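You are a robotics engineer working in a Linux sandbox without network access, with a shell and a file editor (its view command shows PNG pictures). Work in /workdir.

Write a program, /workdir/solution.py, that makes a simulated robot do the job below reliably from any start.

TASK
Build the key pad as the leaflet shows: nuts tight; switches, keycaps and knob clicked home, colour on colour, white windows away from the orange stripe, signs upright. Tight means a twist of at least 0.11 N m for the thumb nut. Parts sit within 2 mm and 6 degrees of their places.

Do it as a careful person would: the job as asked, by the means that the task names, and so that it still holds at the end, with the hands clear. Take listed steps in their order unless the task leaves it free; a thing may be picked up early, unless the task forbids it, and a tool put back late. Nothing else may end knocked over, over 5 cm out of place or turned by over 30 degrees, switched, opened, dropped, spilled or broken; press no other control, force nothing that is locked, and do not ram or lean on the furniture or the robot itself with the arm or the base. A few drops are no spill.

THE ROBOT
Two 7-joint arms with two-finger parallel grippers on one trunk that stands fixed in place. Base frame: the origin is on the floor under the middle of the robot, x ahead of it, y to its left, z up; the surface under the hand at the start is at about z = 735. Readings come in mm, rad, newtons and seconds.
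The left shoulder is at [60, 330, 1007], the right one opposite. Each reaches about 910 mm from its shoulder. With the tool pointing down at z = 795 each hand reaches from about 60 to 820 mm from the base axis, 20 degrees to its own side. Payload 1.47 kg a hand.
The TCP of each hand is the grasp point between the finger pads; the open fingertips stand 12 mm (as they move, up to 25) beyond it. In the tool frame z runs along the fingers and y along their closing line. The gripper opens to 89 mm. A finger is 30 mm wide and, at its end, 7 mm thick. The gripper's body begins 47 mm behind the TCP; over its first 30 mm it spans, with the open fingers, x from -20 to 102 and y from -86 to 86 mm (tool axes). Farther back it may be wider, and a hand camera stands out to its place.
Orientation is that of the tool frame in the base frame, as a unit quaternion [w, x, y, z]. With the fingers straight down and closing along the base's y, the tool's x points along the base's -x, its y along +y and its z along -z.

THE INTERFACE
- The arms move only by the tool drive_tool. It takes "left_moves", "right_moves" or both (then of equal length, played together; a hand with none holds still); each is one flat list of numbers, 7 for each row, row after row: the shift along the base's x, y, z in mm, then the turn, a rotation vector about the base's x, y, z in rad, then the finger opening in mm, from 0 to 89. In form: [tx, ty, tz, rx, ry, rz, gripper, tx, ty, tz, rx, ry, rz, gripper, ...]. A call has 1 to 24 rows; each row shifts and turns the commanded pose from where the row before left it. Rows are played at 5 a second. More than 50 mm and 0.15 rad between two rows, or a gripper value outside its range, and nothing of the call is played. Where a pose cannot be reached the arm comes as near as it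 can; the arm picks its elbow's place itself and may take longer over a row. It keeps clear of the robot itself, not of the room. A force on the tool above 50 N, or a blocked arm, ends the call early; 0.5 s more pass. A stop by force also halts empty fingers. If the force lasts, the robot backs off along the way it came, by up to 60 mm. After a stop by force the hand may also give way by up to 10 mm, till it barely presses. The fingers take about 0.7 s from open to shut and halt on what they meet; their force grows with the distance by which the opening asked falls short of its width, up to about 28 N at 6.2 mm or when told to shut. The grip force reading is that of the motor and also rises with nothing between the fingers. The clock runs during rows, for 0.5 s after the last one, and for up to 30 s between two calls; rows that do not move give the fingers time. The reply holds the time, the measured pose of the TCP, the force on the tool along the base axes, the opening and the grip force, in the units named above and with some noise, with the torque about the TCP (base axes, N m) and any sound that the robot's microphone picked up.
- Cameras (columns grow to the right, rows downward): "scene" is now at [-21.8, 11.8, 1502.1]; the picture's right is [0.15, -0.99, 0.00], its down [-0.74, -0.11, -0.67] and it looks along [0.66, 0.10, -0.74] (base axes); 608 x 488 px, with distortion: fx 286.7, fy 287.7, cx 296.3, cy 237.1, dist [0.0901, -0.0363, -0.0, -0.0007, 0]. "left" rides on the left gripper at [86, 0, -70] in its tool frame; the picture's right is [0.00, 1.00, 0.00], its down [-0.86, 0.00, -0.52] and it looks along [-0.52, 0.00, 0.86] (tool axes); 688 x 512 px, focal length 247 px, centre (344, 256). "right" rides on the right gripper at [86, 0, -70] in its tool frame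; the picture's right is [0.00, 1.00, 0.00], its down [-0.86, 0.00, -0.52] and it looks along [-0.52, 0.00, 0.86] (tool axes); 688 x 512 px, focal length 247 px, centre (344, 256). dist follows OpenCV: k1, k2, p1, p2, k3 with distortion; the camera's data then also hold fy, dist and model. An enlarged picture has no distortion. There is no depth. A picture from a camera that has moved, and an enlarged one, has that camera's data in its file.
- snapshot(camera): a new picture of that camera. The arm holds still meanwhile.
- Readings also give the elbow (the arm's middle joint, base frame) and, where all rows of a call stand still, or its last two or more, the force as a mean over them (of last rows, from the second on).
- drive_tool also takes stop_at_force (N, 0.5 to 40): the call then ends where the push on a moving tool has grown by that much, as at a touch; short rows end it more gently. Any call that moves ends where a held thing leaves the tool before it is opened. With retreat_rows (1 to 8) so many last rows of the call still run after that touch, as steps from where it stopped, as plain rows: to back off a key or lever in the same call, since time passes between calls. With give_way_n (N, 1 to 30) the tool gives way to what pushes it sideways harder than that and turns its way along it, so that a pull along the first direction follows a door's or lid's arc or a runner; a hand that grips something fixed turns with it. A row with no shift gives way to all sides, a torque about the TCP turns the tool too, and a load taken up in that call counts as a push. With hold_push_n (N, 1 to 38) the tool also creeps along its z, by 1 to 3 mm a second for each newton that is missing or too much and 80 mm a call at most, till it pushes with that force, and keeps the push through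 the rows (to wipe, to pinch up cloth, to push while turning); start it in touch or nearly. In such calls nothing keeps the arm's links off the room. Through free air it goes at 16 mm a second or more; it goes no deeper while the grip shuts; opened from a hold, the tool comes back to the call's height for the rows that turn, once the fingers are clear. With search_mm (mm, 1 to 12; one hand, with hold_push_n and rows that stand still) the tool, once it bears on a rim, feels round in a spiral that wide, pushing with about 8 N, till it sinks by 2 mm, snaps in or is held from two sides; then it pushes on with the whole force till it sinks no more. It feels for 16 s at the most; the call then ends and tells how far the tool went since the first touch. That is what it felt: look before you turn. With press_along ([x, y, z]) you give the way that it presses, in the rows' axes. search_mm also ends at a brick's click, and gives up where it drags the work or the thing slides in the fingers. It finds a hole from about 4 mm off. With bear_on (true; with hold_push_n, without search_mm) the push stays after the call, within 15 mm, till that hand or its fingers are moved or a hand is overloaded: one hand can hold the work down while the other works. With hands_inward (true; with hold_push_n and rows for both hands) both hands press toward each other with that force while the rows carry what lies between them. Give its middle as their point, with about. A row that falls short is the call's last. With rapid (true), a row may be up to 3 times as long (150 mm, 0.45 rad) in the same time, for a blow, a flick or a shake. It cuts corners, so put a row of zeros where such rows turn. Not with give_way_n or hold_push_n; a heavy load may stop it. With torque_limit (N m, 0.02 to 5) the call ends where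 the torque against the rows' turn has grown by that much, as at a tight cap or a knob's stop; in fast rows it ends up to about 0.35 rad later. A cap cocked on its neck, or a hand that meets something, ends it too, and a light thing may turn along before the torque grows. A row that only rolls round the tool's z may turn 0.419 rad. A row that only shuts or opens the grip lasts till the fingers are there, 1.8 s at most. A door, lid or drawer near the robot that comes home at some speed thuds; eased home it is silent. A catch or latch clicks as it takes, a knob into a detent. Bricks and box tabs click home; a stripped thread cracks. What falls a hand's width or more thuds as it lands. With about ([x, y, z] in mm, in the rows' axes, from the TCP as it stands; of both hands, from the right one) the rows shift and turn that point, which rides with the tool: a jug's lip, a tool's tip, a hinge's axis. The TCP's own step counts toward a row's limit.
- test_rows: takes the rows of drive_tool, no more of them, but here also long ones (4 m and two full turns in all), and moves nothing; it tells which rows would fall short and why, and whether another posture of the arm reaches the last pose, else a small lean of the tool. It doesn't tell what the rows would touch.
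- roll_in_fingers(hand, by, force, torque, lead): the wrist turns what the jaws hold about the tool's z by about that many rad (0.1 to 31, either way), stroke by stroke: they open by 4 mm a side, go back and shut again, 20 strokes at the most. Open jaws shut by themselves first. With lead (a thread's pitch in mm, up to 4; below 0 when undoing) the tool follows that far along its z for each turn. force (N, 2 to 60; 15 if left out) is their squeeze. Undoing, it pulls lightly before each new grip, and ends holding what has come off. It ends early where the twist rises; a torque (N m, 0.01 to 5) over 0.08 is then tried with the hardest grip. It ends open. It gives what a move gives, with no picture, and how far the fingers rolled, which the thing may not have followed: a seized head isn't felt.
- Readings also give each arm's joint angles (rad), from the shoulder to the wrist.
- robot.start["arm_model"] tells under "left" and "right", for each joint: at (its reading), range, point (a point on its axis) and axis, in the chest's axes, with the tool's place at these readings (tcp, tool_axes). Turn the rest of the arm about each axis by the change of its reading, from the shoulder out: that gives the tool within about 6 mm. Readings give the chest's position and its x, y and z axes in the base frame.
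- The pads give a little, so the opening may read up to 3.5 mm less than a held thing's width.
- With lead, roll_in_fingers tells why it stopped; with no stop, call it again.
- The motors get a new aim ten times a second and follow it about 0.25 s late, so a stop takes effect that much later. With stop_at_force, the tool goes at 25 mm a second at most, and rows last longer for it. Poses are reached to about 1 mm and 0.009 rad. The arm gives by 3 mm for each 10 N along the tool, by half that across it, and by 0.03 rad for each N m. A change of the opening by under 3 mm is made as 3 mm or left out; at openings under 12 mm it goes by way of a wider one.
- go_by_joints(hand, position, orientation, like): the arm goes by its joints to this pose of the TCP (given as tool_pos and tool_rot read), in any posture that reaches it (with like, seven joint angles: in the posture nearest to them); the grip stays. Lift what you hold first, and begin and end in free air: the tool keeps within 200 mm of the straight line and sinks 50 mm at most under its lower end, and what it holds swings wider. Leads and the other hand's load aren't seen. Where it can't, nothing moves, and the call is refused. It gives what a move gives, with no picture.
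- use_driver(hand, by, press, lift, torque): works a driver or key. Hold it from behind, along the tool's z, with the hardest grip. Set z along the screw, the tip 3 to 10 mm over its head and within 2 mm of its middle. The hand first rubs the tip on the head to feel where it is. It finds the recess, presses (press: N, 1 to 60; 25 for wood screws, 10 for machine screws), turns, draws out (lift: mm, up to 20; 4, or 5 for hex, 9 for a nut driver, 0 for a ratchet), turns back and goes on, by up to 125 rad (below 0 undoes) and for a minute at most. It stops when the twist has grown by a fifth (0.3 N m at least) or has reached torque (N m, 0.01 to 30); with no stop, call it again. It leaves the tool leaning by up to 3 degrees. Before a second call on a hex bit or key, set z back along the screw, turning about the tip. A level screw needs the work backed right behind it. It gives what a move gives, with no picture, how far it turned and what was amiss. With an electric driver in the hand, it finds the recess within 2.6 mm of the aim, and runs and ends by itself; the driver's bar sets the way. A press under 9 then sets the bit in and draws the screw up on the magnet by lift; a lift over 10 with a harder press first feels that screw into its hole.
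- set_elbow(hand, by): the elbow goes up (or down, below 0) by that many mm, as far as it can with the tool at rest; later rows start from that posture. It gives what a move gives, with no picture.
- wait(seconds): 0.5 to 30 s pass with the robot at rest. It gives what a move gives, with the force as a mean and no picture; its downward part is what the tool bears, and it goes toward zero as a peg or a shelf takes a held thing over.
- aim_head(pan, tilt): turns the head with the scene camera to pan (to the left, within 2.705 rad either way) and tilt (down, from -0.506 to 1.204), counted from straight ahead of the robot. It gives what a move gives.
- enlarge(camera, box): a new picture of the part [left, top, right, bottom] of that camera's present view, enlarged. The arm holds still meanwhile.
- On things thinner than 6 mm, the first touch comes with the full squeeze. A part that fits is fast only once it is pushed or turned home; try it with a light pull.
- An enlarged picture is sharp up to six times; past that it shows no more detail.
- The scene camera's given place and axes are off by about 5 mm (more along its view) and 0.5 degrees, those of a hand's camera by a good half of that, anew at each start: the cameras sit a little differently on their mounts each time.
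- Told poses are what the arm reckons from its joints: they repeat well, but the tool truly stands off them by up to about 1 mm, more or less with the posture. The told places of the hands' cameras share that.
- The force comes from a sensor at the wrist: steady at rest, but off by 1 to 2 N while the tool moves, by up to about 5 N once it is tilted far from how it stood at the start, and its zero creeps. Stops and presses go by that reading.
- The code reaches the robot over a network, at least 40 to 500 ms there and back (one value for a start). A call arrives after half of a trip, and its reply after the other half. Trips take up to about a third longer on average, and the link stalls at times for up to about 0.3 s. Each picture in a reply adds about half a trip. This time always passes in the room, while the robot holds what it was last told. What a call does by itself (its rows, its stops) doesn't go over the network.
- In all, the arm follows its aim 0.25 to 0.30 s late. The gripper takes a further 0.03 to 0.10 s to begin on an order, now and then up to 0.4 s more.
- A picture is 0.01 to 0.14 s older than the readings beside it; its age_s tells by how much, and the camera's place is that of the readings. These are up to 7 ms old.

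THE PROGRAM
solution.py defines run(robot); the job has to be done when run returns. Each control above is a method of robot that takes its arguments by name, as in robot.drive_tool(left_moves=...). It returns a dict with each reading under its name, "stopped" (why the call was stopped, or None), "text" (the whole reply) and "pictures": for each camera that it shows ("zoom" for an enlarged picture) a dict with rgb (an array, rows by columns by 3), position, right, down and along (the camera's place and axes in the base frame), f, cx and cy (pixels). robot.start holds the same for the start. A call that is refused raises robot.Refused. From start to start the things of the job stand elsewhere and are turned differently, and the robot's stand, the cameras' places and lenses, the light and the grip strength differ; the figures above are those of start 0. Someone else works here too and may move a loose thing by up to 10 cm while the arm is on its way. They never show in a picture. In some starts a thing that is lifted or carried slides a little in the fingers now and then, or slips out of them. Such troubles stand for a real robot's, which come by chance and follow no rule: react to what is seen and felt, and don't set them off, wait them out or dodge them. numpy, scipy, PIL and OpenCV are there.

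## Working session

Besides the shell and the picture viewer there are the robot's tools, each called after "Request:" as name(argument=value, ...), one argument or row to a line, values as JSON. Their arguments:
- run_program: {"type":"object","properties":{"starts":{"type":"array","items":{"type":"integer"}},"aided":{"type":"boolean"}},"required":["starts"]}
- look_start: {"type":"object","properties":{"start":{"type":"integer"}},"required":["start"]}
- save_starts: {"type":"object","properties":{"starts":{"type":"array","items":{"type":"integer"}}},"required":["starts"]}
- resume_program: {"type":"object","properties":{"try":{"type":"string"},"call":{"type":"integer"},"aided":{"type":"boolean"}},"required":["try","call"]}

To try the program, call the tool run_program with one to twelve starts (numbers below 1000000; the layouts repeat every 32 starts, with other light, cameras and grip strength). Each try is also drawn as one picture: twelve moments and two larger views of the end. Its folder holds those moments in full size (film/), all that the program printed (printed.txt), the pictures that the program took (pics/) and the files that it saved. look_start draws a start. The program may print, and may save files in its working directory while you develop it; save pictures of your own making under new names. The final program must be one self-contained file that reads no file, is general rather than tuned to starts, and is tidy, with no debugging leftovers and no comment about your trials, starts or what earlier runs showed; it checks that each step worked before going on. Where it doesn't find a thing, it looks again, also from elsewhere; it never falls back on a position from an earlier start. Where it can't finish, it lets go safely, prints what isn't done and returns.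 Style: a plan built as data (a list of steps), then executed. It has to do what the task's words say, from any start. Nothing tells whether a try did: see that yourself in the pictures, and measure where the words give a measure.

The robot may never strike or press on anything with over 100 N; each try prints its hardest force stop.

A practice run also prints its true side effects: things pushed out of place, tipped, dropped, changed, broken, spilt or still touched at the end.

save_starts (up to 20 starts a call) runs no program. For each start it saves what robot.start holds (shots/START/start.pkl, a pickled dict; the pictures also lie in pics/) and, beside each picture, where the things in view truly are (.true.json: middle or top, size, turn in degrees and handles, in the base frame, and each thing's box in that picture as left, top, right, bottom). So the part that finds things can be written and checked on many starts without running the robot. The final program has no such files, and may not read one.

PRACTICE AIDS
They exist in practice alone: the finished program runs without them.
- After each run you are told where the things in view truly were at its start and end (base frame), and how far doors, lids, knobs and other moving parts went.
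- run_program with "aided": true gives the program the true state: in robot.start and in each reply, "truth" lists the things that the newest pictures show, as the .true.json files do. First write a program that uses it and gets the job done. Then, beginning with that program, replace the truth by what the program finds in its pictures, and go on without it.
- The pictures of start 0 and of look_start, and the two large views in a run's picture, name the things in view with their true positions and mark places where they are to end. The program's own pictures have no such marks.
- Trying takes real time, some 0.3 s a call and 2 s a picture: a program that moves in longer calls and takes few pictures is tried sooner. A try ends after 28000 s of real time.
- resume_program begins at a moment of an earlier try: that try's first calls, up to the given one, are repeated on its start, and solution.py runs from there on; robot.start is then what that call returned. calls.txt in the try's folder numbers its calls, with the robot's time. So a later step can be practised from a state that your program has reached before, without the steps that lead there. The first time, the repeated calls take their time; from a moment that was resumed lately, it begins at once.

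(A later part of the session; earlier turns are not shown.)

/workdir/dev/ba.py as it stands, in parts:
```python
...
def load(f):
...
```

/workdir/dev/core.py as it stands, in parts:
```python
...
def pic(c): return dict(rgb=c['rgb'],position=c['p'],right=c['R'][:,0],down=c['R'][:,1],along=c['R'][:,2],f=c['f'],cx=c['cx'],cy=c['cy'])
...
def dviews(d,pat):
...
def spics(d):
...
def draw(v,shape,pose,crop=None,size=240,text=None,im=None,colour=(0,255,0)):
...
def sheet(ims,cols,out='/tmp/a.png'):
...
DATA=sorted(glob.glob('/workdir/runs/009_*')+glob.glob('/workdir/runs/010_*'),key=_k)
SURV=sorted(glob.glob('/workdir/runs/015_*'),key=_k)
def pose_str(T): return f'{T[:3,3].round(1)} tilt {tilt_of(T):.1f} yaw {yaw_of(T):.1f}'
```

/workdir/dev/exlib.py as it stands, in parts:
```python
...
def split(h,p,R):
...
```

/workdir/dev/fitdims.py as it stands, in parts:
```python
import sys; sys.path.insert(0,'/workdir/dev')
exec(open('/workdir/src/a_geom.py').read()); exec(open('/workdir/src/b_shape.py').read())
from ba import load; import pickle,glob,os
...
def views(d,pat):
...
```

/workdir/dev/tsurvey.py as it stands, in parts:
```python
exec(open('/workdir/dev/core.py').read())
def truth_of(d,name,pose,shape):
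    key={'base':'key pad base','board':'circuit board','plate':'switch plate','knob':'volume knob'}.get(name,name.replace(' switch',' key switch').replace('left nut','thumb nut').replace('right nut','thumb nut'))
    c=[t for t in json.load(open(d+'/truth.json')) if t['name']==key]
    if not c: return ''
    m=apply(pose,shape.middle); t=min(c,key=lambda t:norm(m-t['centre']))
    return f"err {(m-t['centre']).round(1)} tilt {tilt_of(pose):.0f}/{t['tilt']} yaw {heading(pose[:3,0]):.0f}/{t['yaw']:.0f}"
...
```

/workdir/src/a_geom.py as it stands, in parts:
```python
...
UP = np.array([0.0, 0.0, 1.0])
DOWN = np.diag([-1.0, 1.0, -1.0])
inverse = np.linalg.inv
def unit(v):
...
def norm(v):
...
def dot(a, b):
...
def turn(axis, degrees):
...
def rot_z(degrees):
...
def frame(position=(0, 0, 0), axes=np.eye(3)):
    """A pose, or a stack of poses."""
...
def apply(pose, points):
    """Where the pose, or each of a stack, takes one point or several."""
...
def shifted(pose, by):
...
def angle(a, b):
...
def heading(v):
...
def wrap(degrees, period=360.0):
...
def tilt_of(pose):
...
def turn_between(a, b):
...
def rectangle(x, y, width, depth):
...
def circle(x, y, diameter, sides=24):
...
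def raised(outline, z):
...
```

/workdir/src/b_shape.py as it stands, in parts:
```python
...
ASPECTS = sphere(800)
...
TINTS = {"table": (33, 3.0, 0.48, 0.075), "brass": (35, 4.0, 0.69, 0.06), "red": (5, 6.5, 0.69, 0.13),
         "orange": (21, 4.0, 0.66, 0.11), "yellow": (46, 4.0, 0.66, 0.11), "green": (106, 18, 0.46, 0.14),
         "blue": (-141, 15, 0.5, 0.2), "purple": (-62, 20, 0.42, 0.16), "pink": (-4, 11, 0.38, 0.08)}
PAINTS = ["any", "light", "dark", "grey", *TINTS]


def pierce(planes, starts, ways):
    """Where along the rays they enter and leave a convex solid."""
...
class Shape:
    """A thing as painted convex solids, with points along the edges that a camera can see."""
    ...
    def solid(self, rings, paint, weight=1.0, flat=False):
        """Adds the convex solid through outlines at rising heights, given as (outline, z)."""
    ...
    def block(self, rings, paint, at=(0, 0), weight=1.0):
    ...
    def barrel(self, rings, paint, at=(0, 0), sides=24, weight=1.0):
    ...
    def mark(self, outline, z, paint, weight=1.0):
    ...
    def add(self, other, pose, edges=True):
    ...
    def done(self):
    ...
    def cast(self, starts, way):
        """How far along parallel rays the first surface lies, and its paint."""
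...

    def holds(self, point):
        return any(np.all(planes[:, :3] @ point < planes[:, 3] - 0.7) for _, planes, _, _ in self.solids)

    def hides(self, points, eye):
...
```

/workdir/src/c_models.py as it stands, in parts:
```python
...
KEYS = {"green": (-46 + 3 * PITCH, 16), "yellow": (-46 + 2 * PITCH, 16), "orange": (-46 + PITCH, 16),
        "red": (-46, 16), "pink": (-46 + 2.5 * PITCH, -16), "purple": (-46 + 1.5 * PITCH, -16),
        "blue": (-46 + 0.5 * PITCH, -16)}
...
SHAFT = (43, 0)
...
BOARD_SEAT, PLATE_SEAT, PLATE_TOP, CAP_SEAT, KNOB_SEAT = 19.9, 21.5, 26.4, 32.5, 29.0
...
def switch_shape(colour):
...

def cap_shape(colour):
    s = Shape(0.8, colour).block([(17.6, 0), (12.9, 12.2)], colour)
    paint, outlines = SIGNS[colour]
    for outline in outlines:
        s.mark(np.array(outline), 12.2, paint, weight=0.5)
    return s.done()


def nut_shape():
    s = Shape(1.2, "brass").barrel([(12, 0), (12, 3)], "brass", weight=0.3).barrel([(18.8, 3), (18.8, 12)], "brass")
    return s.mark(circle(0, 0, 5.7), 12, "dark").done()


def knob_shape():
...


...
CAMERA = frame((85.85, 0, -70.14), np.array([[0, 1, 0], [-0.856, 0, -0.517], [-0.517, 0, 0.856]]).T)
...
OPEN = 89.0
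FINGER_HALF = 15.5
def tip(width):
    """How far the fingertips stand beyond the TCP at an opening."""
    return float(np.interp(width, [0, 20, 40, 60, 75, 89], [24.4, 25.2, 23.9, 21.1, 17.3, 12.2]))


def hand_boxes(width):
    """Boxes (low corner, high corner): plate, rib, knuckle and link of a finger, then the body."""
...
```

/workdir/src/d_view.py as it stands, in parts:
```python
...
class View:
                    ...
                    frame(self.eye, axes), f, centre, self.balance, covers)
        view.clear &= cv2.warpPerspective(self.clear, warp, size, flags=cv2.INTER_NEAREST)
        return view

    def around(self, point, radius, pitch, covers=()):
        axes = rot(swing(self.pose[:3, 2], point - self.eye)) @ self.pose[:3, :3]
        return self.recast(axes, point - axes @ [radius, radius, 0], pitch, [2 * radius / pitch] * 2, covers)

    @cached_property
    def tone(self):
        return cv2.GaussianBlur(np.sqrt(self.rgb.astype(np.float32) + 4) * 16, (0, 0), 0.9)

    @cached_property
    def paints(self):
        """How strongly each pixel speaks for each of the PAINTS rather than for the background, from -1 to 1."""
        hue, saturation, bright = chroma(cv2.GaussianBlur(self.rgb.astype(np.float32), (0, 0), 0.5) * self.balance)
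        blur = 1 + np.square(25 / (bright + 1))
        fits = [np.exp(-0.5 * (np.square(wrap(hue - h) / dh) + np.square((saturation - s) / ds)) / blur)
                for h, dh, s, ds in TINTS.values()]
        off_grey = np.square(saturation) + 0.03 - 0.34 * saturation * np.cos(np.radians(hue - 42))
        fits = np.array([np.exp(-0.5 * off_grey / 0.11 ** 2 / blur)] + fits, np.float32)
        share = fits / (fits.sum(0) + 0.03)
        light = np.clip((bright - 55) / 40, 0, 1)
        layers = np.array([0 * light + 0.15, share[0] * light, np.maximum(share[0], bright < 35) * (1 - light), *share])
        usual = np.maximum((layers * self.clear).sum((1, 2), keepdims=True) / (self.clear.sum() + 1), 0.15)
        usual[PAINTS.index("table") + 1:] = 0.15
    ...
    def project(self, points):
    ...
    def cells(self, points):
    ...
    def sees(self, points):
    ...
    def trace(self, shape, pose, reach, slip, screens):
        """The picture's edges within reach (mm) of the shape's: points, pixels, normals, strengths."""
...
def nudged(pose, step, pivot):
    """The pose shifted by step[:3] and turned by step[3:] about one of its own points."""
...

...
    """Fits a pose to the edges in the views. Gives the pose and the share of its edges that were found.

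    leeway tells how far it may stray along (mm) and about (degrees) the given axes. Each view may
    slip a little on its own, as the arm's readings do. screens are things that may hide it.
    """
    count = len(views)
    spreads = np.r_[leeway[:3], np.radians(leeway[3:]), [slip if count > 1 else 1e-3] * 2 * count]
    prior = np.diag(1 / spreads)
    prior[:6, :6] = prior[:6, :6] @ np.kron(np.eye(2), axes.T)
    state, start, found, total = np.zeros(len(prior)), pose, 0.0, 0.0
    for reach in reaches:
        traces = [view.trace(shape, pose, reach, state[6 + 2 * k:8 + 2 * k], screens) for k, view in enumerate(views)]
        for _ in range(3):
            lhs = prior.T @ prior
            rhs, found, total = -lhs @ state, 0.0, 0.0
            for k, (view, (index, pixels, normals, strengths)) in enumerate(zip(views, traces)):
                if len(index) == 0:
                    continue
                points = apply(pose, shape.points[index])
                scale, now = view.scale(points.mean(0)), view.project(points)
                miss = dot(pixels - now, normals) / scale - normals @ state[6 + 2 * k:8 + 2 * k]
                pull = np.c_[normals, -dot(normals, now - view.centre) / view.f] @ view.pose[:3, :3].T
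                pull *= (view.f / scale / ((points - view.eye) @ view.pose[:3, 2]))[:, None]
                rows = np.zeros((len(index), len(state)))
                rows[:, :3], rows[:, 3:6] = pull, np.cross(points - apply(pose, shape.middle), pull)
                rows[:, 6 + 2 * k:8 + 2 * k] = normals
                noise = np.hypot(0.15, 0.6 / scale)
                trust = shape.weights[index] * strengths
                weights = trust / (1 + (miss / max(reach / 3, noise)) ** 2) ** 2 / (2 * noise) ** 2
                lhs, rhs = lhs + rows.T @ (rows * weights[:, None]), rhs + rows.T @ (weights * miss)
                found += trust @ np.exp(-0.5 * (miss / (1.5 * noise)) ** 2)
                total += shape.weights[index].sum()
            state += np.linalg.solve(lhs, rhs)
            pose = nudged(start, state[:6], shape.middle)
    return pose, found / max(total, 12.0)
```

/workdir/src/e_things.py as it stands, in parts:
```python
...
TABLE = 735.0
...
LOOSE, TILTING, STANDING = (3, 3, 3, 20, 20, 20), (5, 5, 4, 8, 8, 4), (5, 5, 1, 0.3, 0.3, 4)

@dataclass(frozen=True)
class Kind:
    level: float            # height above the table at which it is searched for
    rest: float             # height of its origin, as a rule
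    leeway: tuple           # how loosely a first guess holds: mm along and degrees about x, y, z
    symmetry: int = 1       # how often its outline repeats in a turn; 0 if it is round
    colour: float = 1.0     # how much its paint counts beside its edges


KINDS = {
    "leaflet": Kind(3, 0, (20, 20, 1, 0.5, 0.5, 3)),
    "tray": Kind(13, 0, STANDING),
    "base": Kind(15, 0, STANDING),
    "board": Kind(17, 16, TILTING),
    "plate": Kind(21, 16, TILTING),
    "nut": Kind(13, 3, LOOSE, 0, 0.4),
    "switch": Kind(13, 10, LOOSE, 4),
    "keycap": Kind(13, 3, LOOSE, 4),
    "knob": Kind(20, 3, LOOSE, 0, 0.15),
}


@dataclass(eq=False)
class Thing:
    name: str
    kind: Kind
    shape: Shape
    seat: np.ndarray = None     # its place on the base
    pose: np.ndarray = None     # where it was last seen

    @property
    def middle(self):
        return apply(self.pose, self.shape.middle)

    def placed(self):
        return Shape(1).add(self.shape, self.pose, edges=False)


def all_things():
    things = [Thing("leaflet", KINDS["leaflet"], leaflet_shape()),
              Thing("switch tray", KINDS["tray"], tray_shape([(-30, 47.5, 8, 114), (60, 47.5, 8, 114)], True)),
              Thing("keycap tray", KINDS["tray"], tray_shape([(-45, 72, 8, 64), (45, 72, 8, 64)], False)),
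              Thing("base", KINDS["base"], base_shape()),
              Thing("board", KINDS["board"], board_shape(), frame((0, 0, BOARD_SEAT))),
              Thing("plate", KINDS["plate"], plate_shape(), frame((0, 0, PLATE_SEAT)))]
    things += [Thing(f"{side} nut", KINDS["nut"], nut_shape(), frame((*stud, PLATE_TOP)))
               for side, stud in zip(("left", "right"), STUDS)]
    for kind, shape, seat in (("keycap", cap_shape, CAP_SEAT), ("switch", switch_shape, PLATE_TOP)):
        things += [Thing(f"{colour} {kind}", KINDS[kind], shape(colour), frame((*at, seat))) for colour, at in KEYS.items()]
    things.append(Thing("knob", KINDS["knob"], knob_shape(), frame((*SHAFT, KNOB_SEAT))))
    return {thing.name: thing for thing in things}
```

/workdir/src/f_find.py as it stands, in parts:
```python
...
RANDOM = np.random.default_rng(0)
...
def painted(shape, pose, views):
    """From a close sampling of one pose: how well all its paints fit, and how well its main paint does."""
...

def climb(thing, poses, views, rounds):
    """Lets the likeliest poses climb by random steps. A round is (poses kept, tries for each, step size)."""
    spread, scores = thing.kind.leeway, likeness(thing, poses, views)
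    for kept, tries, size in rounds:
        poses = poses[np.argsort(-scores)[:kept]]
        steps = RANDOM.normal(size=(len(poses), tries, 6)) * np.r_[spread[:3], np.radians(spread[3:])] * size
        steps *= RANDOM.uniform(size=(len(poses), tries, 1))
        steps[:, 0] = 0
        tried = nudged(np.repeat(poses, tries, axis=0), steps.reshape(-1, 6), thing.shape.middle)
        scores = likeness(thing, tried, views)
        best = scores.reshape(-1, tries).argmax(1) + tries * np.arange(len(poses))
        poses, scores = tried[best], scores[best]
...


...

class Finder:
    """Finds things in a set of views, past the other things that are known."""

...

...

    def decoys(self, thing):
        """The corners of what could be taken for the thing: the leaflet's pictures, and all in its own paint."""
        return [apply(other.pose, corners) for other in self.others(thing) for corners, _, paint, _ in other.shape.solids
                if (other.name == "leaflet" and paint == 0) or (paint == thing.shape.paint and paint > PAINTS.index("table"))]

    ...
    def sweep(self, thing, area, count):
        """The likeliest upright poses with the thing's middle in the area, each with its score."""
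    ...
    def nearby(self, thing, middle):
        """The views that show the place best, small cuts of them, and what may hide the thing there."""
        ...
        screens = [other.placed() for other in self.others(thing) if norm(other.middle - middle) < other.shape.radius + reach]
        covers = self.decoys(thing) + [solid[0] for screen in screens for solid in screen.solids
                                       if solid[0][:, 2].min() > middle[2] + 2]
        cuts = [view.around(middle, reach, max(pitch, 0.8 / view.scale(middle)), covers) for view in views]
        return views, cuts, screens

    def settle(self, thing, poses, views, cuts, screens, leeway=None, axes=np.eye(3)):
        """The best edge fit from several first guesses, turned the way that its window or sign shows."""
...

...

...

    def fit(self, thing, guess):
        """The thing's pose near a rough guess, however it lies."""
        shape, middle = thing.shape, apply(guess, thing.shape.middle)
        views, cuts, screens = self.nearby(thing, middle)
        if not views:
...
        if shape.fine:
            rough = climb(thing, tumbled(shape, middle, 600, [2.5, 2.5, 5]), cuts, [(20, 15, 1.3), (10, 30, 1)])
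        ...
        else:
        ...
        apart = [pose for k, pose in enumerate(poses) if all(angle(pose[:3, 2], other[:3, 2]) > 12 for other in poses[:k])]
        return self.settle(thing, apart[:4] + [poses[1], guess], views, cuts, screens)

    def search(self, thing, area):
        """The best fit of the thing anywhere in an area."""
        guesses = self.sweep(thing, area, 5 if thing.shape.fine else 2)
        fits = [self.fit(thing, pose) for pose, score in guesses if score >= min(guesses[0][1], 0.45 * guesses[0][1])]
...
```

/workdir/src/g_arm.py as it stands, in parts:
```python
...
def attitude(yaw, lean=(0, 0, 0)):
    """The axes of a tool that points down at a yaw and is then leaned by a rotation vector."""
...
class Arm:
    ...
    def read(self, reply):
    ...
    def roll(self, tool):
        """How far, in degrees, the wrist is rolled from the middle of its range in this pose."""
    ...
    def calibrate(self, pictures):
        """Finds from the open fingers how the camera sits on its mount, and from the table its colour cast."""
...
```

View /tmp/a.png

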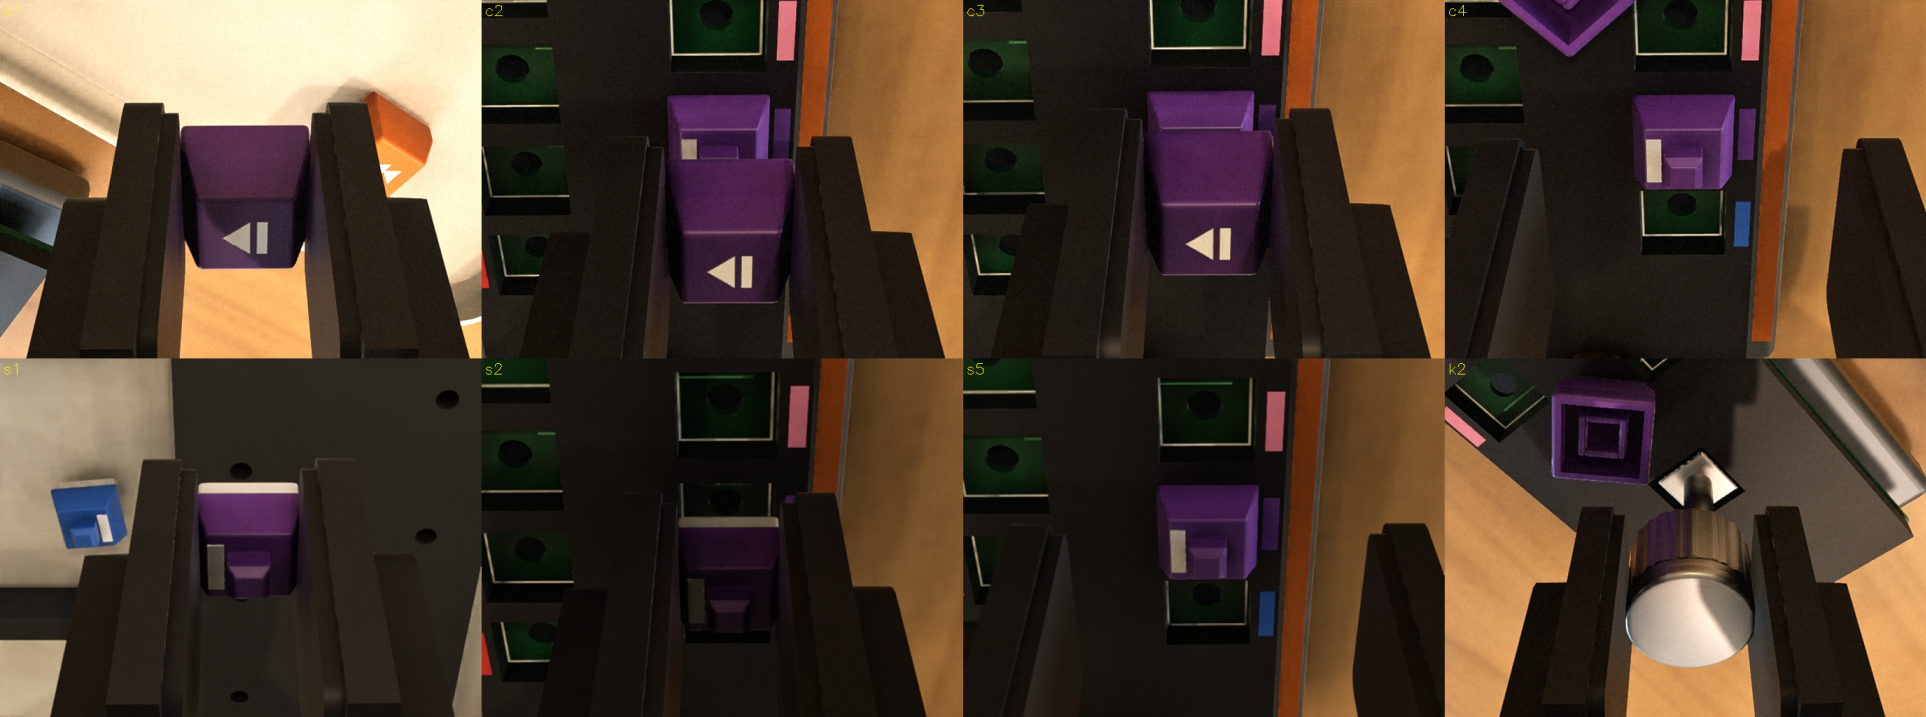

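```bash
cd /workdir && python3 - <<'E'
s=open('/workdir/src/c_models.py').read()
s=s.replace('''def cap_shape(colour):
    s = Shape(0.8, colour).block([(17.6, 0), (12.9, 12.2)], colour)
''','''def underside(*outlines):
    s = Shape(1.0)
    for outline in outlines:
        s.mark(outline, 0, "any", 0.6)
    return s, frame(axes=DOWN)


def cap_shape(colour):
    s = Shape(0.8, colour).block([(17.6, 0), (12.9, 12.2)], colour)
    s.add(*underside(rectangle(0, 0, 15, 15), rectangle(0, 0, 8, 8)))
''')
s=s.replace('''    return s.mark(circle(0, 0, 5.7), 12, "dark").done()''','''    return s.add(*underside(circle(0, 0, 5.7))).mark(circle(0, 0, 5.7), 12, "dark").done()''')
s=s.replace('''    return Shape(1.4, "light").barrel([(21.6, 0), (21.6, 17.4)], "grey").mark(circle(0, 0, 21.6), 17.4, "light", 0).done()''',
'''    s = Shape(1.4, "light").barrel([(21.6, 0), (21.6, 17.4)], "grey").add(*underside(circle(0, 0, 6.4)))
    return s.mark(circle(0, 0, 21.6), 17.4, "light", 0).done()''')
open('/workdir/src/c_models.py','w').write(s)
s=open('/workdir/src/b_shape.py').read()
s=s.replace('''    def holds(self''','''    @cached_property
    def face(self):
        """Points on the face that bears the last mark, and their shades at each quarter turn of the shape."""
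        height = self.solids[-1][0][:, 2].max()
        points = raised(np.array(list(product(np.arange(-17, 18) * 0.3, repeat=2))), height)
        casts = [self.cast(points @ rot_z(90.0 * k) + 20 * UP, -UP) for k in range(4)]
        on = np.abs(casts[0][0] - 20) < 0.1
        return points[on], np.array([1.0 * (paints == LIGHT) - (paints == DARK) for _, paints in casts])[:, on]

    def holds(self''')
s=s.replace('''"grey", *TINTS]
''','''"grey", *TINTS]
LIGHT, DARK, WOOD = map(PAINTS.index, ("light", "dark", "table"))
''')
open('/workdir/src/b_shape.py','w').write(s)
s=open('/workdir/src/d_view.py').read()
s=s.replace('PAINTS.index("table")','WOOD')
open('/workdir/src/d_view.py','w').write(s)
s=open('/workdir/src/f_find.py').read()
s=s.replace('PAINTS.index("table")','WOOD')
s=s.replace('''def climb(''','''def marking(shape, pose, views):
    """How well the window or sign agrees with the views, up to 1, at each further quarter turn."""
    points, shades = shape.face
    shifts = raised(np.array(list(product(np.arange(-3, 4) * 0.25, repeat=2))), 0)
    scores = [np.zeros(4)]
    for view in views:
        eye = apply(inverse(pose), view.eye)
        seen = view.sees(apply(pose, points)) & ~shape.hides(points, eye)
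        if seen.mean() > 0.35 and unit(eye)[2] > 0.25:
            tones = view.tone[view.cells(apply(pose, points[seen] + shifts[:, None]))].mean(-1)
            tones, wanted = (unit(a - a.mean(1, keepdims=True)) for a in (tones, shades[:, seen]))
            scores.append((tones @ wanted.T).max(0))
    return np.sum(scores, axis=0) / max(len(scores) - 1, 1)


def climb(''')
a=s.index("@dataclass\nclass Fit"); b=s.index("class Finder")
s=s[:a]+'''@dataclass
class Fit:
    pose: np.ndarray
    score: float = -1.0
    turn_known: bool = True     # false where no view shows its window or sign clearly


'''+s[b:]
a=s.index("    def settle("); b=s.index("    def fit(self")
s=s[:a]+'''    def settle(self, thing, pose, sight, leeway=None, axes=np.eye(3)):
        """Fits the edges from a close guess, turns the thing the way its window or sign shows, and rates the fit."""
        (views, cuts, screens), shape, kind = sight, thing.shape, thing.kind
        reaches = (2, 1.2, 0.8) if shape.fine else (6, 4, 2.5, 1.5, 1)
        pose, support = refine(shape, pose, views, reaches, leeway or kind.leeway, axes, screens=screens)
        marks, turn_known = [0.0], True
        if kind.symmetry == 4:
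            marks = marking(shape, pose, views)
            turn_known = marks.max() > max(0.55, np.sort(marks)[-2] + 0.02)
            pose = pose @ frame(axes=rot_z(90.0 * marks.argmax() * (marks.max() > 0.4)))
            pose, support = refine(shape, pose, views, (0.8, 0.5), leeway or kind.leeway, axes, screens=screens)
        middle, sunk = apply(pose, shape.middle), apply(pose, shape.corners)[:, 2].min() < TABLE - 6
        if not views or sunk or any(screen.holds(middle) for screen in screens if shape.fine):
            return Fit(pose)
        paint, colour = painted(shape, pose, cuts)
        self.detail = f"e{support:.2f} p{paint:.2f} c{colour:.2f} m{np.sort(marks)[::-1][:2]}"
        fit = Fit(pose, support + kind.colour * (paint + min(colour, 0)) + 0.4 * max(max(marks) - 0.4, 0), turn_known)
        fit.detail = self.detail
        return fit

'''+s[b:]
s=s.replace('''        views, cuts, screens = self.nearby(thing, middle)
        if not views:
            return Fit(guess, 0, -1, -1)
''','''        sight = _, cuts, _ = self.nearby(thing, middle)
        if not cuts:
            return Fit(guess)
''').replace("return self.settle(thing, apart[:4] + [poses[1], guess], views, cuts, screens)","return max((self.settle(thing, pose, sight) for pose in apart[:4] + [poses[1], guess]), key=lambda fit: fit.score)")
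a=s.index("        guesses = self.sweep(")
s=s[:a]+'''        best, guesses = Fit(None), self.sweep(thing, area, 5 if thing.shape.fine else 2)
        for pose, promise in guesses:
            if best.score < thing.kind.good or promise > 0.7 * guesses[0][1]:
                best = max(best, self.fit(thing, pose), key=lambda fit: fit.score)
        return best


'''
open('/workdir/src/f_find.py','w').write(s)
s=open('/workdir/src/e_things.py').read()
s=s.replace('''beside its edges
''','''beside its edges
    good: float = 0.6       # the least score of a fit that is believed
''').replace('LOOSE, 4)','LOOSE, 4, 1.0, 0.75)').replace('0, 0.4)','0, 0.4, 0.5)').replace('0, 0.15)','0, 0.15, 0.55)')
open('/workdir/src/e_things.py','w').write(s)
E
cat > /tmp/t.py <<'E'
exec(open('/workdir/dev/core.py').read())
W=all_things(); ims=[]; k=int(sys.argv[1])
for d in DATA[k::2]:
    s=d[-7:]
    for t in json.load(open(d+'/truth.json')):
        if 'keycap' in t['name'] or 'key sw' in t['name']:
            c=t['name'].split()[0]; cap='cap' in t['name']; V=dviews(d,f'R0?cap_{c}*' if cap else f'L0?sw_{c}'); th=W[t['name'].replace('key sw','sw')]
            if not V: continue
            f=Finder(V,[]).fit(th,frame(np.array(t['centre'])-th.shape.middle))
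            dy=wrap(heading(f.pose[:3,0])-t['yaw']); dt=tilt_of(f.pose)-t['tilt']
            bad=abs(dt)>6 or (abs(dy)>6 and f.turn_known) or f.score<1 or (not f.turn_known and t['tilt']<80) or (cap and c=='red')
            if bad: print(d[-7:],t['name'],t['tilt'],f"dt {dt:.0f} dy {dy:.0f} {f.score:.2f}",f.turn_known,getattr(f,'detail',''),(apply(f.pose,th.shape.middle)-t['centre']).round(1))
E
export OMP_NUM_THREADS=1 OPENBLAS_NUM_THREADS=1; (python3 /tmp/t.py 0 > /tmp/o1 2>&1 & python3 /tmp/t.py 1 > /tmp/o2 2>&1; wait); cat /tmp/o1 /tmp/o2
```

```text
_start1 red keycap 0 dt 1 dy 1 1.66 True e0.87 p0.57 c0.71 m[0.96 0.93] [-0.6  0.1  0.7]
_start1 orange key switch 135 dt 0 dy -90 0.60 False e0.53 p0.07 c0.33 m[0. 0.] [-0.5 -1.3 -1.3]
_start1 blue key switch 73 dt -1 dy 176 1.06 False e0.66 p0.40 c0.68 m[0. 0.] [ 0.8 -1.2  0.7]
_start4 red keycap 0 dt 3 dy -0 1.64 True e0.75 p0.65 c0.75 m[0.98 0.94] [1.2 0.  2.6]
_start4 green key switch 110 dt 2 dy 96 0.86 False e0.47 p0.38 c0.52 m[0. 0.] [ 0.   1.1 -4.1]
_start4 blue key switch 96 dt -12 dy 112 0.99 False e0.62 p0.37 c0.59 m[0. 0.] [-2.3  3.  -7.7]
_start6 red keycap 0 dt 2 dy 1 1.50 True e0.80 p0.47 c0.59 m[0.96 0.9 ] [0.2 1.3 0.3]
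start13 red keycap 0 dt 1 dy 0 1.62 True e0.79 p0.59 c0.74 m[0.98 0.94] [1.2 0.4 4.4]
start13 yellow key switch 110 dt 9 dy 180 1.19 False e0.70 p0.49 c0.71 m[0. 0.] [ 0.8 -0.5 -0.9]
start15 red keycap 0 dt 2 dy -0 1.59 True e0.89 p0.46 c0.57 m[0.99 0.92] [0.8 0.4 3.3]
start15 purple key switch 70 dt -1 dy -90 1.23 False e0.72 p0.51 c0.74 m[0. 0.] [ 0.1 -0.   0.4]
_start2 red keycap 0 dt 9 dy -1 1.60 True e0.80 p0.57 c0.69 m[0.97 0.92] [-1.  -0.1 -4.5]
_start2 blue key switch 73 dt 1 dy 180 1.33 True e0.76 p0.51 c0.71 m[0.55 0.38] [ 0.1 -0.2 -0.7]
_start2 purple key switch 73 dt -0 dy 4 1.46 False e0.84 p0.62 c0.70 m[0. 0.] [-0.9 -0.2 -0.5]
_start5 red keycap 0 dt 1 dy -0 1.65 True e0.91 p0.51 c0.63 m[0.97 0.91] [0.2 1.2 4.1]
start10 red keycap 0 dt 1 dy -0 1.57 True e0.86 p0.47 c0.58 m[0.99 0.93] [0.3 0.1 2.8]
start10 blue keycap 0 dt 0 dy 150 -1.00 True  [0. 0. 0.]
start10 purple key switch 62 dt 1 dy -180 1.27 False e0.69 p0.53 c0.72 m[0.53 0.14] [-0.7 -1.2 -0. ]
start14 red keycap 0 dt 1 dy 0 1.62 True e0.85 p0.54 c0.67 m[0.97 0.93] [-0.2  0.8  5.1]
```

```bash
cd /workdir && python3 - <<'E'
s=open('/workdir/src/d_view.py').read()
a=s.index("def refine(")
s=s[:a]+'''def refine(shape, pose, views, reaches, leeway, axes=np.eye(3), slip=0.4, screens=()):
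    """Fits a pose to the edges in the views. Gives the pose and the share of its edges that were found.

    leeway tells how far it may stray along (mm) and about (degrees) the given axes. Each view may slip
    a little on its own, as the arm's readings do, and the shape may swell by about a tenth of a mm.
    screens are things that may hide it.
    """
    count = len(views)
    spreads = np.r_[leeway[:3], np.radians(leeway[3:]), 0.08 / shape.radius, [slip if count > 1 else 1e-3] * 2 * count]
    prior = np.diag(1 / spreads)
    prior[:6, :6] = prior[:6, :6] @ np.kron(np.eye(2), axes.T)
    state, start, found, total = np.zeros(len(prior)), pose, 0.0, 0.0
    for reach in reaches:
        traces = [view.trace(shape, pose, reach, state[7 + 2 * k:9 + 2 * k], screens) for k, view in enumerate(views)]
        for _ in range(3):
            lhs = prior.T @ prior
            rhs, found, total = -lhs @ state, 0.0, 0.0
            for k, (view, (index, pixels, normals, strengths)) in enumerate(zip(views, traces)):
                if len(index) == 0:
                    continue
                points = apply(pose, shape.points[index])
                scale, now, arms = view.scale(points.mean(0)), view.project(points), points - apply(pose, shape.middle)
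                pull = np.c_[normals, -dot(normals, now - view.centre) / view.f] @ view.pose[:3, :3].T
                pull *= (view.f / scale / ((points - view.eye) @ view.pose[:3, 2]))[:, None]
                rows = np.zeros((len(index), len(state)))
                rows[:, :7] = np.c_[pull, np.cross(arms, pull), dot(arms, pull)]
                rows[:, 7 + 2 * k:9 + 2 * k] = normals
                miss = dot(pixels - now, normals) / scale - rows[:, 6:] @ state[6:]
                noise = np.hypot(0.15, 0.6 / scale)
                trust = shape.weights[index] * strengths
                weights = trust / (1 + (miss / max(reach / 3, noise)) ** 2) ** 2 / (2 * noise) ** 2
                lhs, rhs = lhs + rows.T @ (rows * weights[:, None]), rhs + rows.T @ (weights * miss)
                found += trust @ np.exp(-0.5 * (miss / (1.5 * noise)) ** 2)
                total += shape.weights[index].sum()
            state += np.linalg.solve(lhs, rhs)
            pose = nudged(start, state[:6], shape.middle)
    refine.swell = state[6]
    return pose, found / max(total, 12.0)


'''
open('/workdir/src/d_view.py','w').write(s)
s=open('/workdir/src/b_shape.py').read()
s=s.replace('''        return any(np.all(planes[:, :3] @ point < planes[:, 3] - 0.7) for _, planes, _, _ in self.solids)''','''        """Whether the point lies well inside one of the broad solids."""
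        ring = point + raised(circle(0, 0, 10, 4), 0)
        return any(np.all(ring @ planes[:, :3].T < planes[:, 3] - 0.7) for _, planes, _, _ in self.solids)''')
open('/workdir/src/b_shape.py','w').write(s)
s=open('/workdir/src/f_find.py').read()
s=s.replace("max(0.55, np.sort","max(0.7, np.sort")
s=s.replace('''        covers = self.decoys(thing) + [solid[0] for screen in screens for solid in screen.solids
                                       if solid[0][:, 2].min() > middle[2] + 2]
''','''        covers = [corners for corners in self.decoys(thing) if norm(corners.mean(0) - middle) > 17]
        covers += [solid[0] for screen in screens for solid in screen.solids if solid[0][:, 2].min() > middle[2] + 2]
''')
a=s.index("    def search(")
s=s[:a]+'''    def search(self, thing, area, guess=None):
        """The best fit of the thing at a guess or anywhere in an area."""
        best = Fit(None) if guess is None else self.fit(thing, guess)
        if best.score < thing.kind.good + 0.25:
            found = self.sweep(thing, area, 5 if thing.shape.fine else 2)
            for pose, promise in found:
                if best.score < thing.kind.good or promise > 0.7 * found[0][1]:
                    best = max(best, self.fit(thing, pose), key=lambda fit: fit.score)
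        return best


'''
open('/workdir/src/f_find.py','w').write(s)

s=open('/workdir/src/e_things.py').read()
a=s.index("@dataclass(frozen=True)"); b=s.index("@dataclass(eq=False)")
s=s[:a]+'''@dataclass(frozen=True)
class Hold:
    """A piece of a part that the pads can close on."""
    centre: tuple
    size: tuple
    across: int             # the part's axis along which they close
    bite: tuple             # how far the pads reach past the centre: at least, as wished, at most
    slide: float = 0.0      # how far the centre may move along the part's x
    cost: float = 0.0


@dataclass(frozen=True)
class Seat:
    """How a part goes into its place. Heights count from where it ends up."""
    floor: float            # of what the fingers must stay above
    entry: float            # at which it first meets its guide
    caught: float           # below which the guide has it
    drop: float             # from which it may be let go
    lean: float             # degrees that the hand may lean there


@dataclass(frozen=True)
class Kind:
    level: float            # height above the table at which it is searched for
    rest: float             # height of its origin, as a rule
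    leeway: tuple           # how loosely a first guess holds: mm along and degrees about x, y, z
    symmetry: int = 1       # how often its outline repeats in a turn; 0 if it is round
    colour: float = 1.0     # how much its paint counts beside its edges
    good: float = 0.55      # the least score of a fit that is believed
    holds: tuple = ()
    seat: Seat = None


LEAFLET = Kind(3, 0, (20, 20, 1, 0.5, 0.5, 3))
TRAY = Kind(13, 0, STANDING)
BASE = Kind(18, 0, STANDING, holds=(Hold((0, 0, 8), (31, 72, 12), 1, (1, 5, 6.5), 10),), seat=Seat(0, 3, 3, 1, 25))
BOARD = Kind(17, 16, TILTING, seat=Seat(-5.5, 15, 12.5, 5, 35),
             holds=(Hold((0, 0, 0.8), (31, 56, 1.6), 1, (1.8, 4, 5.5), 50),
                    Hold((*SHAFT, 15), (6, 6, 8), 0, (3, 6, 7), cost=25)))
PLATE = Kind(21, 16, TILTING, seat=Seat(-0.5, 13, 11, 6, 35),
             holds=(Hold((0, 0, 2.5), (31, 56, 4.9), 1, (0.2, 3, 4), 60),))
NUT = Kind(13, 3, LOOSE, 0, 0.4, 0.5, seat=Seat(-4, 8, 6, 0.5, 15),
           holds=(Hold((0, 0, 8), (18.8, 18.8, 4), 1, (-0.5, 4, 5.5)), Hold((0, 0, 6), (8, 8, 12), 2, (0, 4, 5), cost=15)))
SWITCH = Kind(13, 10, LOOSE, 4, 1.0, 0.7, seat=Seat(0, 8, 4.2, 4, 20),
              holds=(Hold((0, 0, 0), (15.65, 15.65, 4), 1, (-4, 2, 4)), Hold((0, 0, 1.3), (5, 5, 18), 2, (1, 4, 5), cost=20)))
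KEYCAP = Kind(13, 3, LOOSE, 4, 1.0, 0.9, seat=Seat(-6, 4.5, 2.5, 1, 12),
              holds=(Hold((0, 0, 5), (17.6, 17.6, 4), 1, (-2.5, 3, 4)), Hold((0, 0, 6), (12, 12, 12.2), 2, (0, 4, 5), cost=15)))
KNOB = Kind(20, 3, LOOSE, 0, 0.15, 0.5, seat=Seat(-2.5, 13, 9, 3, 20),
            holds=(Hold((0, 0, 10), (21.6, 21.6, 4), 1, (-2, 5, 7)), Hold((0, 0, 9), (12, 12, 17.4), 2, (0, 4, 5), cost=15)))
IN_FOAM = Seat(-4.5, 3.5, 2.2, 2, 62)
ON_TABLE = Seat(0, 3, 9, 5, 62)


'''+s[b:]
import re
s=re.sub(r'KINDS\["(\w+)"\]',lambda m:m.group(1).upper(),s)
s=s.replace('''    for kind, shape, seat in (("keycap", cap_shape, CAP_SEAT), ("switch", switch_shape, PLATE_TOP)):
        things += [Thing(f"{colour} {kind}", KINDS[kind], shape(colour), frame((*at, seat))) for colour, at in KEYS.items()]
''','''    things += [Thing(f"{colour} keycap", KEYCAP, cap_shape(colour), frame((*at, CAP_SEAT))) for colour, at in KEYS.items()]
    things += [Thing(f"{colour} switch", SWITCH, switch_shape(colour), frame((*at, PLATE_TOP))) for colour, at in KEYS.items()]
''').replace('''    seat: np.ndarray = None     # its place on the base
    pose: np.ndarray = None     # where it was last seen
''','''    place: np.ndarray = None    # on the base
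    pose: np.ndarray = None     # where it was last seen
    turn_known: bool = True
''')
open('/workdir/src/e_things.py','w').write(s)
E
cat > src/h_plan.py <<'E'
# ---------------------------------------------------------------- room for the hand

class Relief:
    """The height of the things above each spot of the table."""
    CORNER, PITCH, SIZE = np.array([200.0, -650.0]), 0.5, np.array([1900, 3000])

    def __init__(self, things):
        heights = np.full(self.SIZE, TABLE, np.float32)
        solids = [solid for thing in things if thing.pose is not None for solid in thing.placed().solids if not solid[3]]
        for corners, planes, _, _ in solids:
            (x0, x1), (y0, y1) = self.cells(np.array([corners.min(0), corners.max(0)]))
            spots = np.moveaxis(np.mgrid[x0:x1 + 1, y0:y1 + 1], 0, -1) * self.PITCH + self.CORNER
            enter, leave = pierce(planes, np.pad(spots, [(0, 0), (0, 0), (0, 1)]), UP)
            patch = heights[x0:x1 + 1, y0:y1 + 1]
            patch[:] = np.maximum(patch, np.where(enter < leave, leave, 0))
        self.grown = {0: heights}

    def cells(self, points):
        cell = np.clip(np.rint((points[..., :2] - self.CORNER) / self.PITCH), 0, self.SIZE - 1).astype(int)
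        return cell[..., 0], cell[..., 1]

    def above(self, points, margin):
        """How high the points are above everything within a margin around them."""
        if margin not in self.grown:
            size = 2 * round(margin / self.PITCH) + 1
            self.grown[margin] = cv2.dilate(self.grown[0], cv2.getStructuringElement(cv2.MORPH_ELLIPSE, (size, size)))
        return points[..., 2] - self.grown[margin][self.cells(points)]

    def room(self, tool, width, margin):
        """How far the hand could sink from this pose, or these, with a margin around its fingers."""
        fingers, rest = hand_points(round(width))
        return min(self.above(apply(tool, fingers), margin).min(), self.above(apply(tool, rest), 6).min() - 4)

    def open_spots(self):
        """Spots on the near part of the table, each with how far it is from anything."""
        free = cv2.distanceTransform((self.grown[0][::4, ::4] <= TABLE).astype(np.uint8), cv2.DIST_L2, 5) * 4 * self.PITCH
        spots = raised(np.array(list(product(range(400, 561, 20), range(-330, 481, 30)))), TABLE)
        return spots, free[tuple(cell // 4 for cell in self.cells(spots))]


def skin(box, pitch):
    lines = [np.linspace(low, high, int(np.ceil((high - low) / pitch)) + 1) for low, high in box.T]
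    points = np.array(list(product(*lines)))
    points = points[np.any((points == box[0]) | (points == box[1]), axis=1)]
    return np.vstack([points, points * [1, -1, 1]])


@cache
def hand_points(width):
    """Points on the fingers' ends, and sparser ones on the rest of the hand."""
    boxes = hand_boxes(width)
    return np.vstack([skin(boxes[0], 2.6), skin(boxes[1], 4)]), np.vstack([skin(box, 12) for box in boxes[2:]])


def hand_corners(width):
    boxes = hand_boxes(width)
    boxes[2:] += [[-5], [5]]
    return np.vstack([skin(box, 999) for box in boxes])


# ---------------------------------------------------------------- choosing a grasp

LEANS = np.arange(-30, 61, 5.0)


def leaned(yaw, lean):
    """The axes of a tool that is leaned about its closing line, camera up."""
    return rot_z(yaw) @ DOWN @ turn((0, 1, 0), lean)


def headroom(grips, width, seat):
    """For parts held with these grips: how high the fingers keep each above a seat, and how the hand leans there."""
    tools = inverse(grips)
    lowest = (tools[:, 2, :3] @ hand_corners(width).T).min(1) + tools[:, 2, 3]
    return np.maximum(seat.floor + 0.7 - lowest, 0), angle(tools[:, :3, 2], -UP)


def laying(thing, grips, width):
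    """For each grip and each of the LEANS: what laying the thing on the table like that is worth, and its drop."""
    ups = leaned(0.0, LEANS)[:, 2]
    local = ups @ grips[:, :3, :3]
    corners = np.vstack([thing.shape.corners[np.argmin(thing.shape.corners @ way)] for way in ASPECTS[::20]])
    lowest = np.min([local @ corner for corner in np.unique(corners, axis=0)], axis=0) + grips[:, :3, 3] @ ups.T
    drop = np.maximum(lowest - (ups @ hand_corners(width).T).min(1) + 0.8, 0)
    tilt = np.degrees(np.arccos(np.clip(local[..., 2], -1, 1)))
    tilt = np.maximum(tilt, 90 - tilt) if thing.kind is SWITCH else tilt
    return np.where(drop <= ON_TABLE.drop, 40 - 0.4 * tilt - 1.5 * drop - 0.05 * np.abs(LEANS), -99), drop


def grasps(thing, hold, count):
    """Random ways to close on a hold: the tool's poses, the widths between the pads, and what speaks against each."""
    def either(values, chance):
        return values * (RANDOM.uniform(size=count) < chance)

    steps = {0: 72, 1: 2, 4: 4}[thing.kind.symmetry]
    piece = thing.pose[:3, :3] @ rot_z(RANDOM.integers(steps, size=count) * 360 / steps)
    slide = RANDOM.uniform(-1, 1, count) * hold.slide
    centres = apply(thing.pose, np.outer(slide, [1, 0, 0]) + hold.centre)
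    normal = piece[:, :, hold.across] * RANDOM.choice([-1, 1], (count, 1))
    yaw = heading(normal) - 90 + either(RANDOM.normal(0, 16, count), 0.2)
    cant = (90 - angle(normal, UP)) * (1 - either(RANDOM.uniform(size=count), 0.5)) + either(RANDOM.normal(0, 9, count), 0.25)
    lean = either(RANDOM.choice(LEANS, count), 0.75)
    axes = rot_z(yaw) @ turn((1, 0, 0), cant) @ leaned(0.0, lean)
    askew = angle(axes[:, :, 1], normal)
    widths = np.abs((axes[:, None, :, 1] @ piece)[:, 0]) @ hold.size
    if thing.kind.symmetry == 0:
        widths = np.minimum(widths, max(hold.size) + 2)
    least, wished, most = hold.bite
    uneven = np.abs((normal[:, None] @ axes)[:, 0]) * hold.size[hold.across] / 2
    depth = RANDOM.uniform(least, most, count) + uneven[:, 2]
    aside = either(RANDOM.uniform(-13, 13, count), 0.85)
    local = np.c_[aside, np.zeros(count), tip(hold.size[hold.across]) - depth]
    bite = np.minimum(depth - uneven[:, 2], FINGER_HALF - 1 - np.abs(aside))
    cost = (hold.cost + 3 * np.maximum(wished - bite, 0) + 0.7 * askew + 0.15 * np.abs(aside) + 0.1 * np.abs(slide)
            + 0.06 * np.abs(lean) + 0.4 * np.maximum(lean - 45, 0) + 0.2 * np.abs(cant))
    keep = (bite >= least) & (np.abs(cant) < 35) & (askew < 42) & (widths < OPEN - 5)
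    return frame(centres - (axes @ local[..., None])[..., 0], axes)[keep], widths[keep], cost[keep]


def way_in(tool):
    """The direction nearest to straight up in which the open fingers slide off what stands between them."""
    return unit(UP - tool[2, 1] * tool[:3, 1])


@dataclass
class Grasp:
    tool: np.ndarray
    width: float
    opening: float
    worth: float


def ranked_grasps(thing, arm, relief, seats):
    """Grasps for which the hand has room, best first. seats holds (worth, seat, test of a grip or None)."""
    options = []
    for hold in thing.kind.holds:
        tools, widths, cost = grasps(thing, hold, 15000 if hold.cost else 60000)
        width, strain = hold.size[hold.across], arm.strain(tools)
        tight = RANDOM.uniform(size=len(tools)) < 0.5
        openings = np.minimum(widths + np.where(tight, 5.5, 10 if thing.shape.fine else 14), OPEN)
        tips = np.array(list(product(np.linspace(-1, 1, 5) * FINGER_HALF, (-1, 1), (0, 1))))
        tips = np.stack(np.broadcast_arrays(tips[:, 0], tips[:, 1] * (openings[:, None] / 2 + 7 * tips[:, 2]),
                                            tip(openings)[:, None]), axis=-1)
        keep = (strain < 1) & (relief.above(apply(tools, tips), 1).min(1) > 0.7)
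        tools, widths, openings, tight = tools[keep], widths[keep], openings[keep], tight[keep]
        cost = cost[keep] + 20 * np.maximum(strain[keep] - 0.6, 0) + 8 * tight + 0.01 * np.abs(arm.roll(tools) - arm.roll(arm.pose))
        grips = inverse(tools) @ thing.pose
        goals = [(laying(thing, grips, width)[0].max(1), None)]
        for worth, seat, test in seats:
            rise, lean = headroom(grips, width, seat)
            goals.append((np.where((rise <= seat.drop) & (lean <= seat.lean), worth - 2.5 * rise - 8 * lean / seat.lean, -99), test))
        for worths, test in goals:
            options += [(worths[k] - cost[k], tools[k], widths[k], openings[k], tight[k], test)
                        for k in np.argsort(cost - worths)[:8000] if worths[k] > -99]
    for worth, tool, width, opening, tight, test in sorted(options, key=lambda option: -option[0]):
        margin = 1 if tight else 2
        if (min(relief.room(tool, w, margin) for w in (opening, width)) > 0.7
                and relief.room(shifted(tool, np.outer([8, 20, 35], way_in(tool))), opening, margin) > 0.7
                and (test is None or test(inverse(tool) @ thing.pose, width))):
            yield Grasp(tool, width, opening, worth)


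# ---------------------------------------------------------------- choosing a place to look from

def viewpoints(arm, relief, point, distance, before):
    """Poses from which the camera sees a point, best first; before holds the ways from which it was seen already."""
    sights = ASPECTS[ASPECTS[:, 2] > 0.78]
    sights = sights[relief.above(point + sights[:, None] * np.arange(22, distance, 4)[:, None], 1).min(1) > 0]
    outward = np.cross(unit((point - arm.shoulder) * [1, 1, 0]), UP)
    yaws = heading(arm.pose[:3, 1]) - 90 + np.arange(0, 360, 30)
    axes = np.concatenate([attitude(yaws, outward * np.radians(lean)) for lean in (0, 22)])
    sights, axes = np.repeat(sights, len(axes), axis=0), np.tile(axes, (len(sights), 1, 1))
    tools = frame(point + distance * sights - axes @ CAMERA[:3, 3], axes)
    x, y, z = apply(inverse(tools @ CAMERA), point).T
    worth = (RANDOM.normal(0, 0.1, len(tools)) - turn_between(tools, arm.pose) / 90 - norm(tools[:, :3, 3] - arm.pose[:3, 3]) / 500
             - np.abs(angle(sights, UP) - 26) / 20 - np.hypot(x, y + 0.25 * z) / np.abs(z) - np.maximum(arm.strain(tools), 0.6))
    for sight in before:
        worth += np.minimum(angle(sights, sight), 50) / 10
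    keep = (np.abs(x) < 0.85 * z) & (y > -0.65 * z) & (y < 0) & (arm.strain(tools) < 0.95)
    return (tool for tool in tools[keep][np.argsort(-worth[keep])] if relief.room(tool, arm.opening, 6) > 15)


E
python3 - <<'E'
s=open('/workdir/src/c_models.py').read()
s=s.replace("return float(np.interp(width, [0, 20, 40, 60, 75, 89], [24.4, 25.2, 23.9, 21.1, 17.3, 12.2]))","return np.interp(width, [0, 20, 40, 60, 75, 89], [24.4, 25.2, 23.9, 21.1, 17.3, 12.2])")
open('/workdir/src/c_models.py','w').write(s)
E
cat > /tmp/t.py <<'E'
exec(open('/workdir/dev/core.py').read())
print(leaned(180.,25.), attitude(180,(0,-np.radians(25),0)))
d='runs/014_start0'; W=all_things(); ims=[]
a=Arm(FakeRobot,'left'); b=Arm(FakeRobot,'right')
for n,pics in spics(SURV[0]).items():
    x=a if n=='left' else b; x.width=88.7; x.calibrate(pics)
pad=Shape(1).add(W['base'].shape,frame())
for n in('board','plate','left nut'): pad.add(W[n].shape,W[n].place)
pad.done(); base=Thing('base',BASE,pad,pose=frame((470,0,735),rot_z(-90.)))
for n,arm in(('s2',a),('s5',a),('c2',b),('c4',b),('k2',b)):
    c=_load(f'{d}/{n}'); arm.width=c['tool'][2]; v=arm.view(pic(c)); t0=time.time()
    T,s=refine(pad,base.pose,[v],(4,2.5,1.5,1,.6),(2,2,1,.2,.2,1)); print(n,pose_str(T),s,refine.swell,time.time()-t0); ims.append(draw(v,pad,T))
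    if n=='s5':
        base.pose=T; th=W['purple switch']; F=Finder([v],[base]); g=T@th.place; f=F.settle(th,g,F.nearby(th,apply(g,th.shape.middle)),(1,1,1,3,3,3)); print(pose_str(inverse(T)@f.pose),f.detail,refine.swell)
sheet(ims[:4],2)
E
rm -f /tmp/a.png; python3 /tmp/t.py
```

```text
[[ 0.91 -0.    0.42]
 [-0.   -1.   -0.  ]
 [ 0.42  0.   -0.91]] [[ 0.91 -0.    0.42]
 [-0.   -1.    0.  ]
 [ 0.42 -0.   -0.91]]
s2 [469.8  -0.  733.5] tilt 0.1 yaw -90.2 0.7235775567777599 -0.00010867304549580268 0.0444490909576416
s5 [469.9  -0.1 733.5] tilt 0.2 yaw -90.3 0.7263435358044865 -0.00011664119657294021 0.04708743095397949
[-17.1 -16.1  27.1] tilt 0.8 yaw 0.5 e0.90 p0.71 c0.85 m[0.94 0.12] 0.0016794311323016355
c2 [470.9   1.4 731.9] tilt 0.4 yaw -90.0 0.6233321891374657 -0.00014439830900530917 0.04366922378540039
c4 [471.3   0.8 733.2] tilt 0.5 yaw -90.2 0.7345847234360076 -3.8220098249343804e-05 0.04586482048034668
k2 [469.8  -1.6 734.2] tilt 0.3 yaw -89.4 0.6654247607365372 4.990055103448034e-05 0.049252986907958984
```

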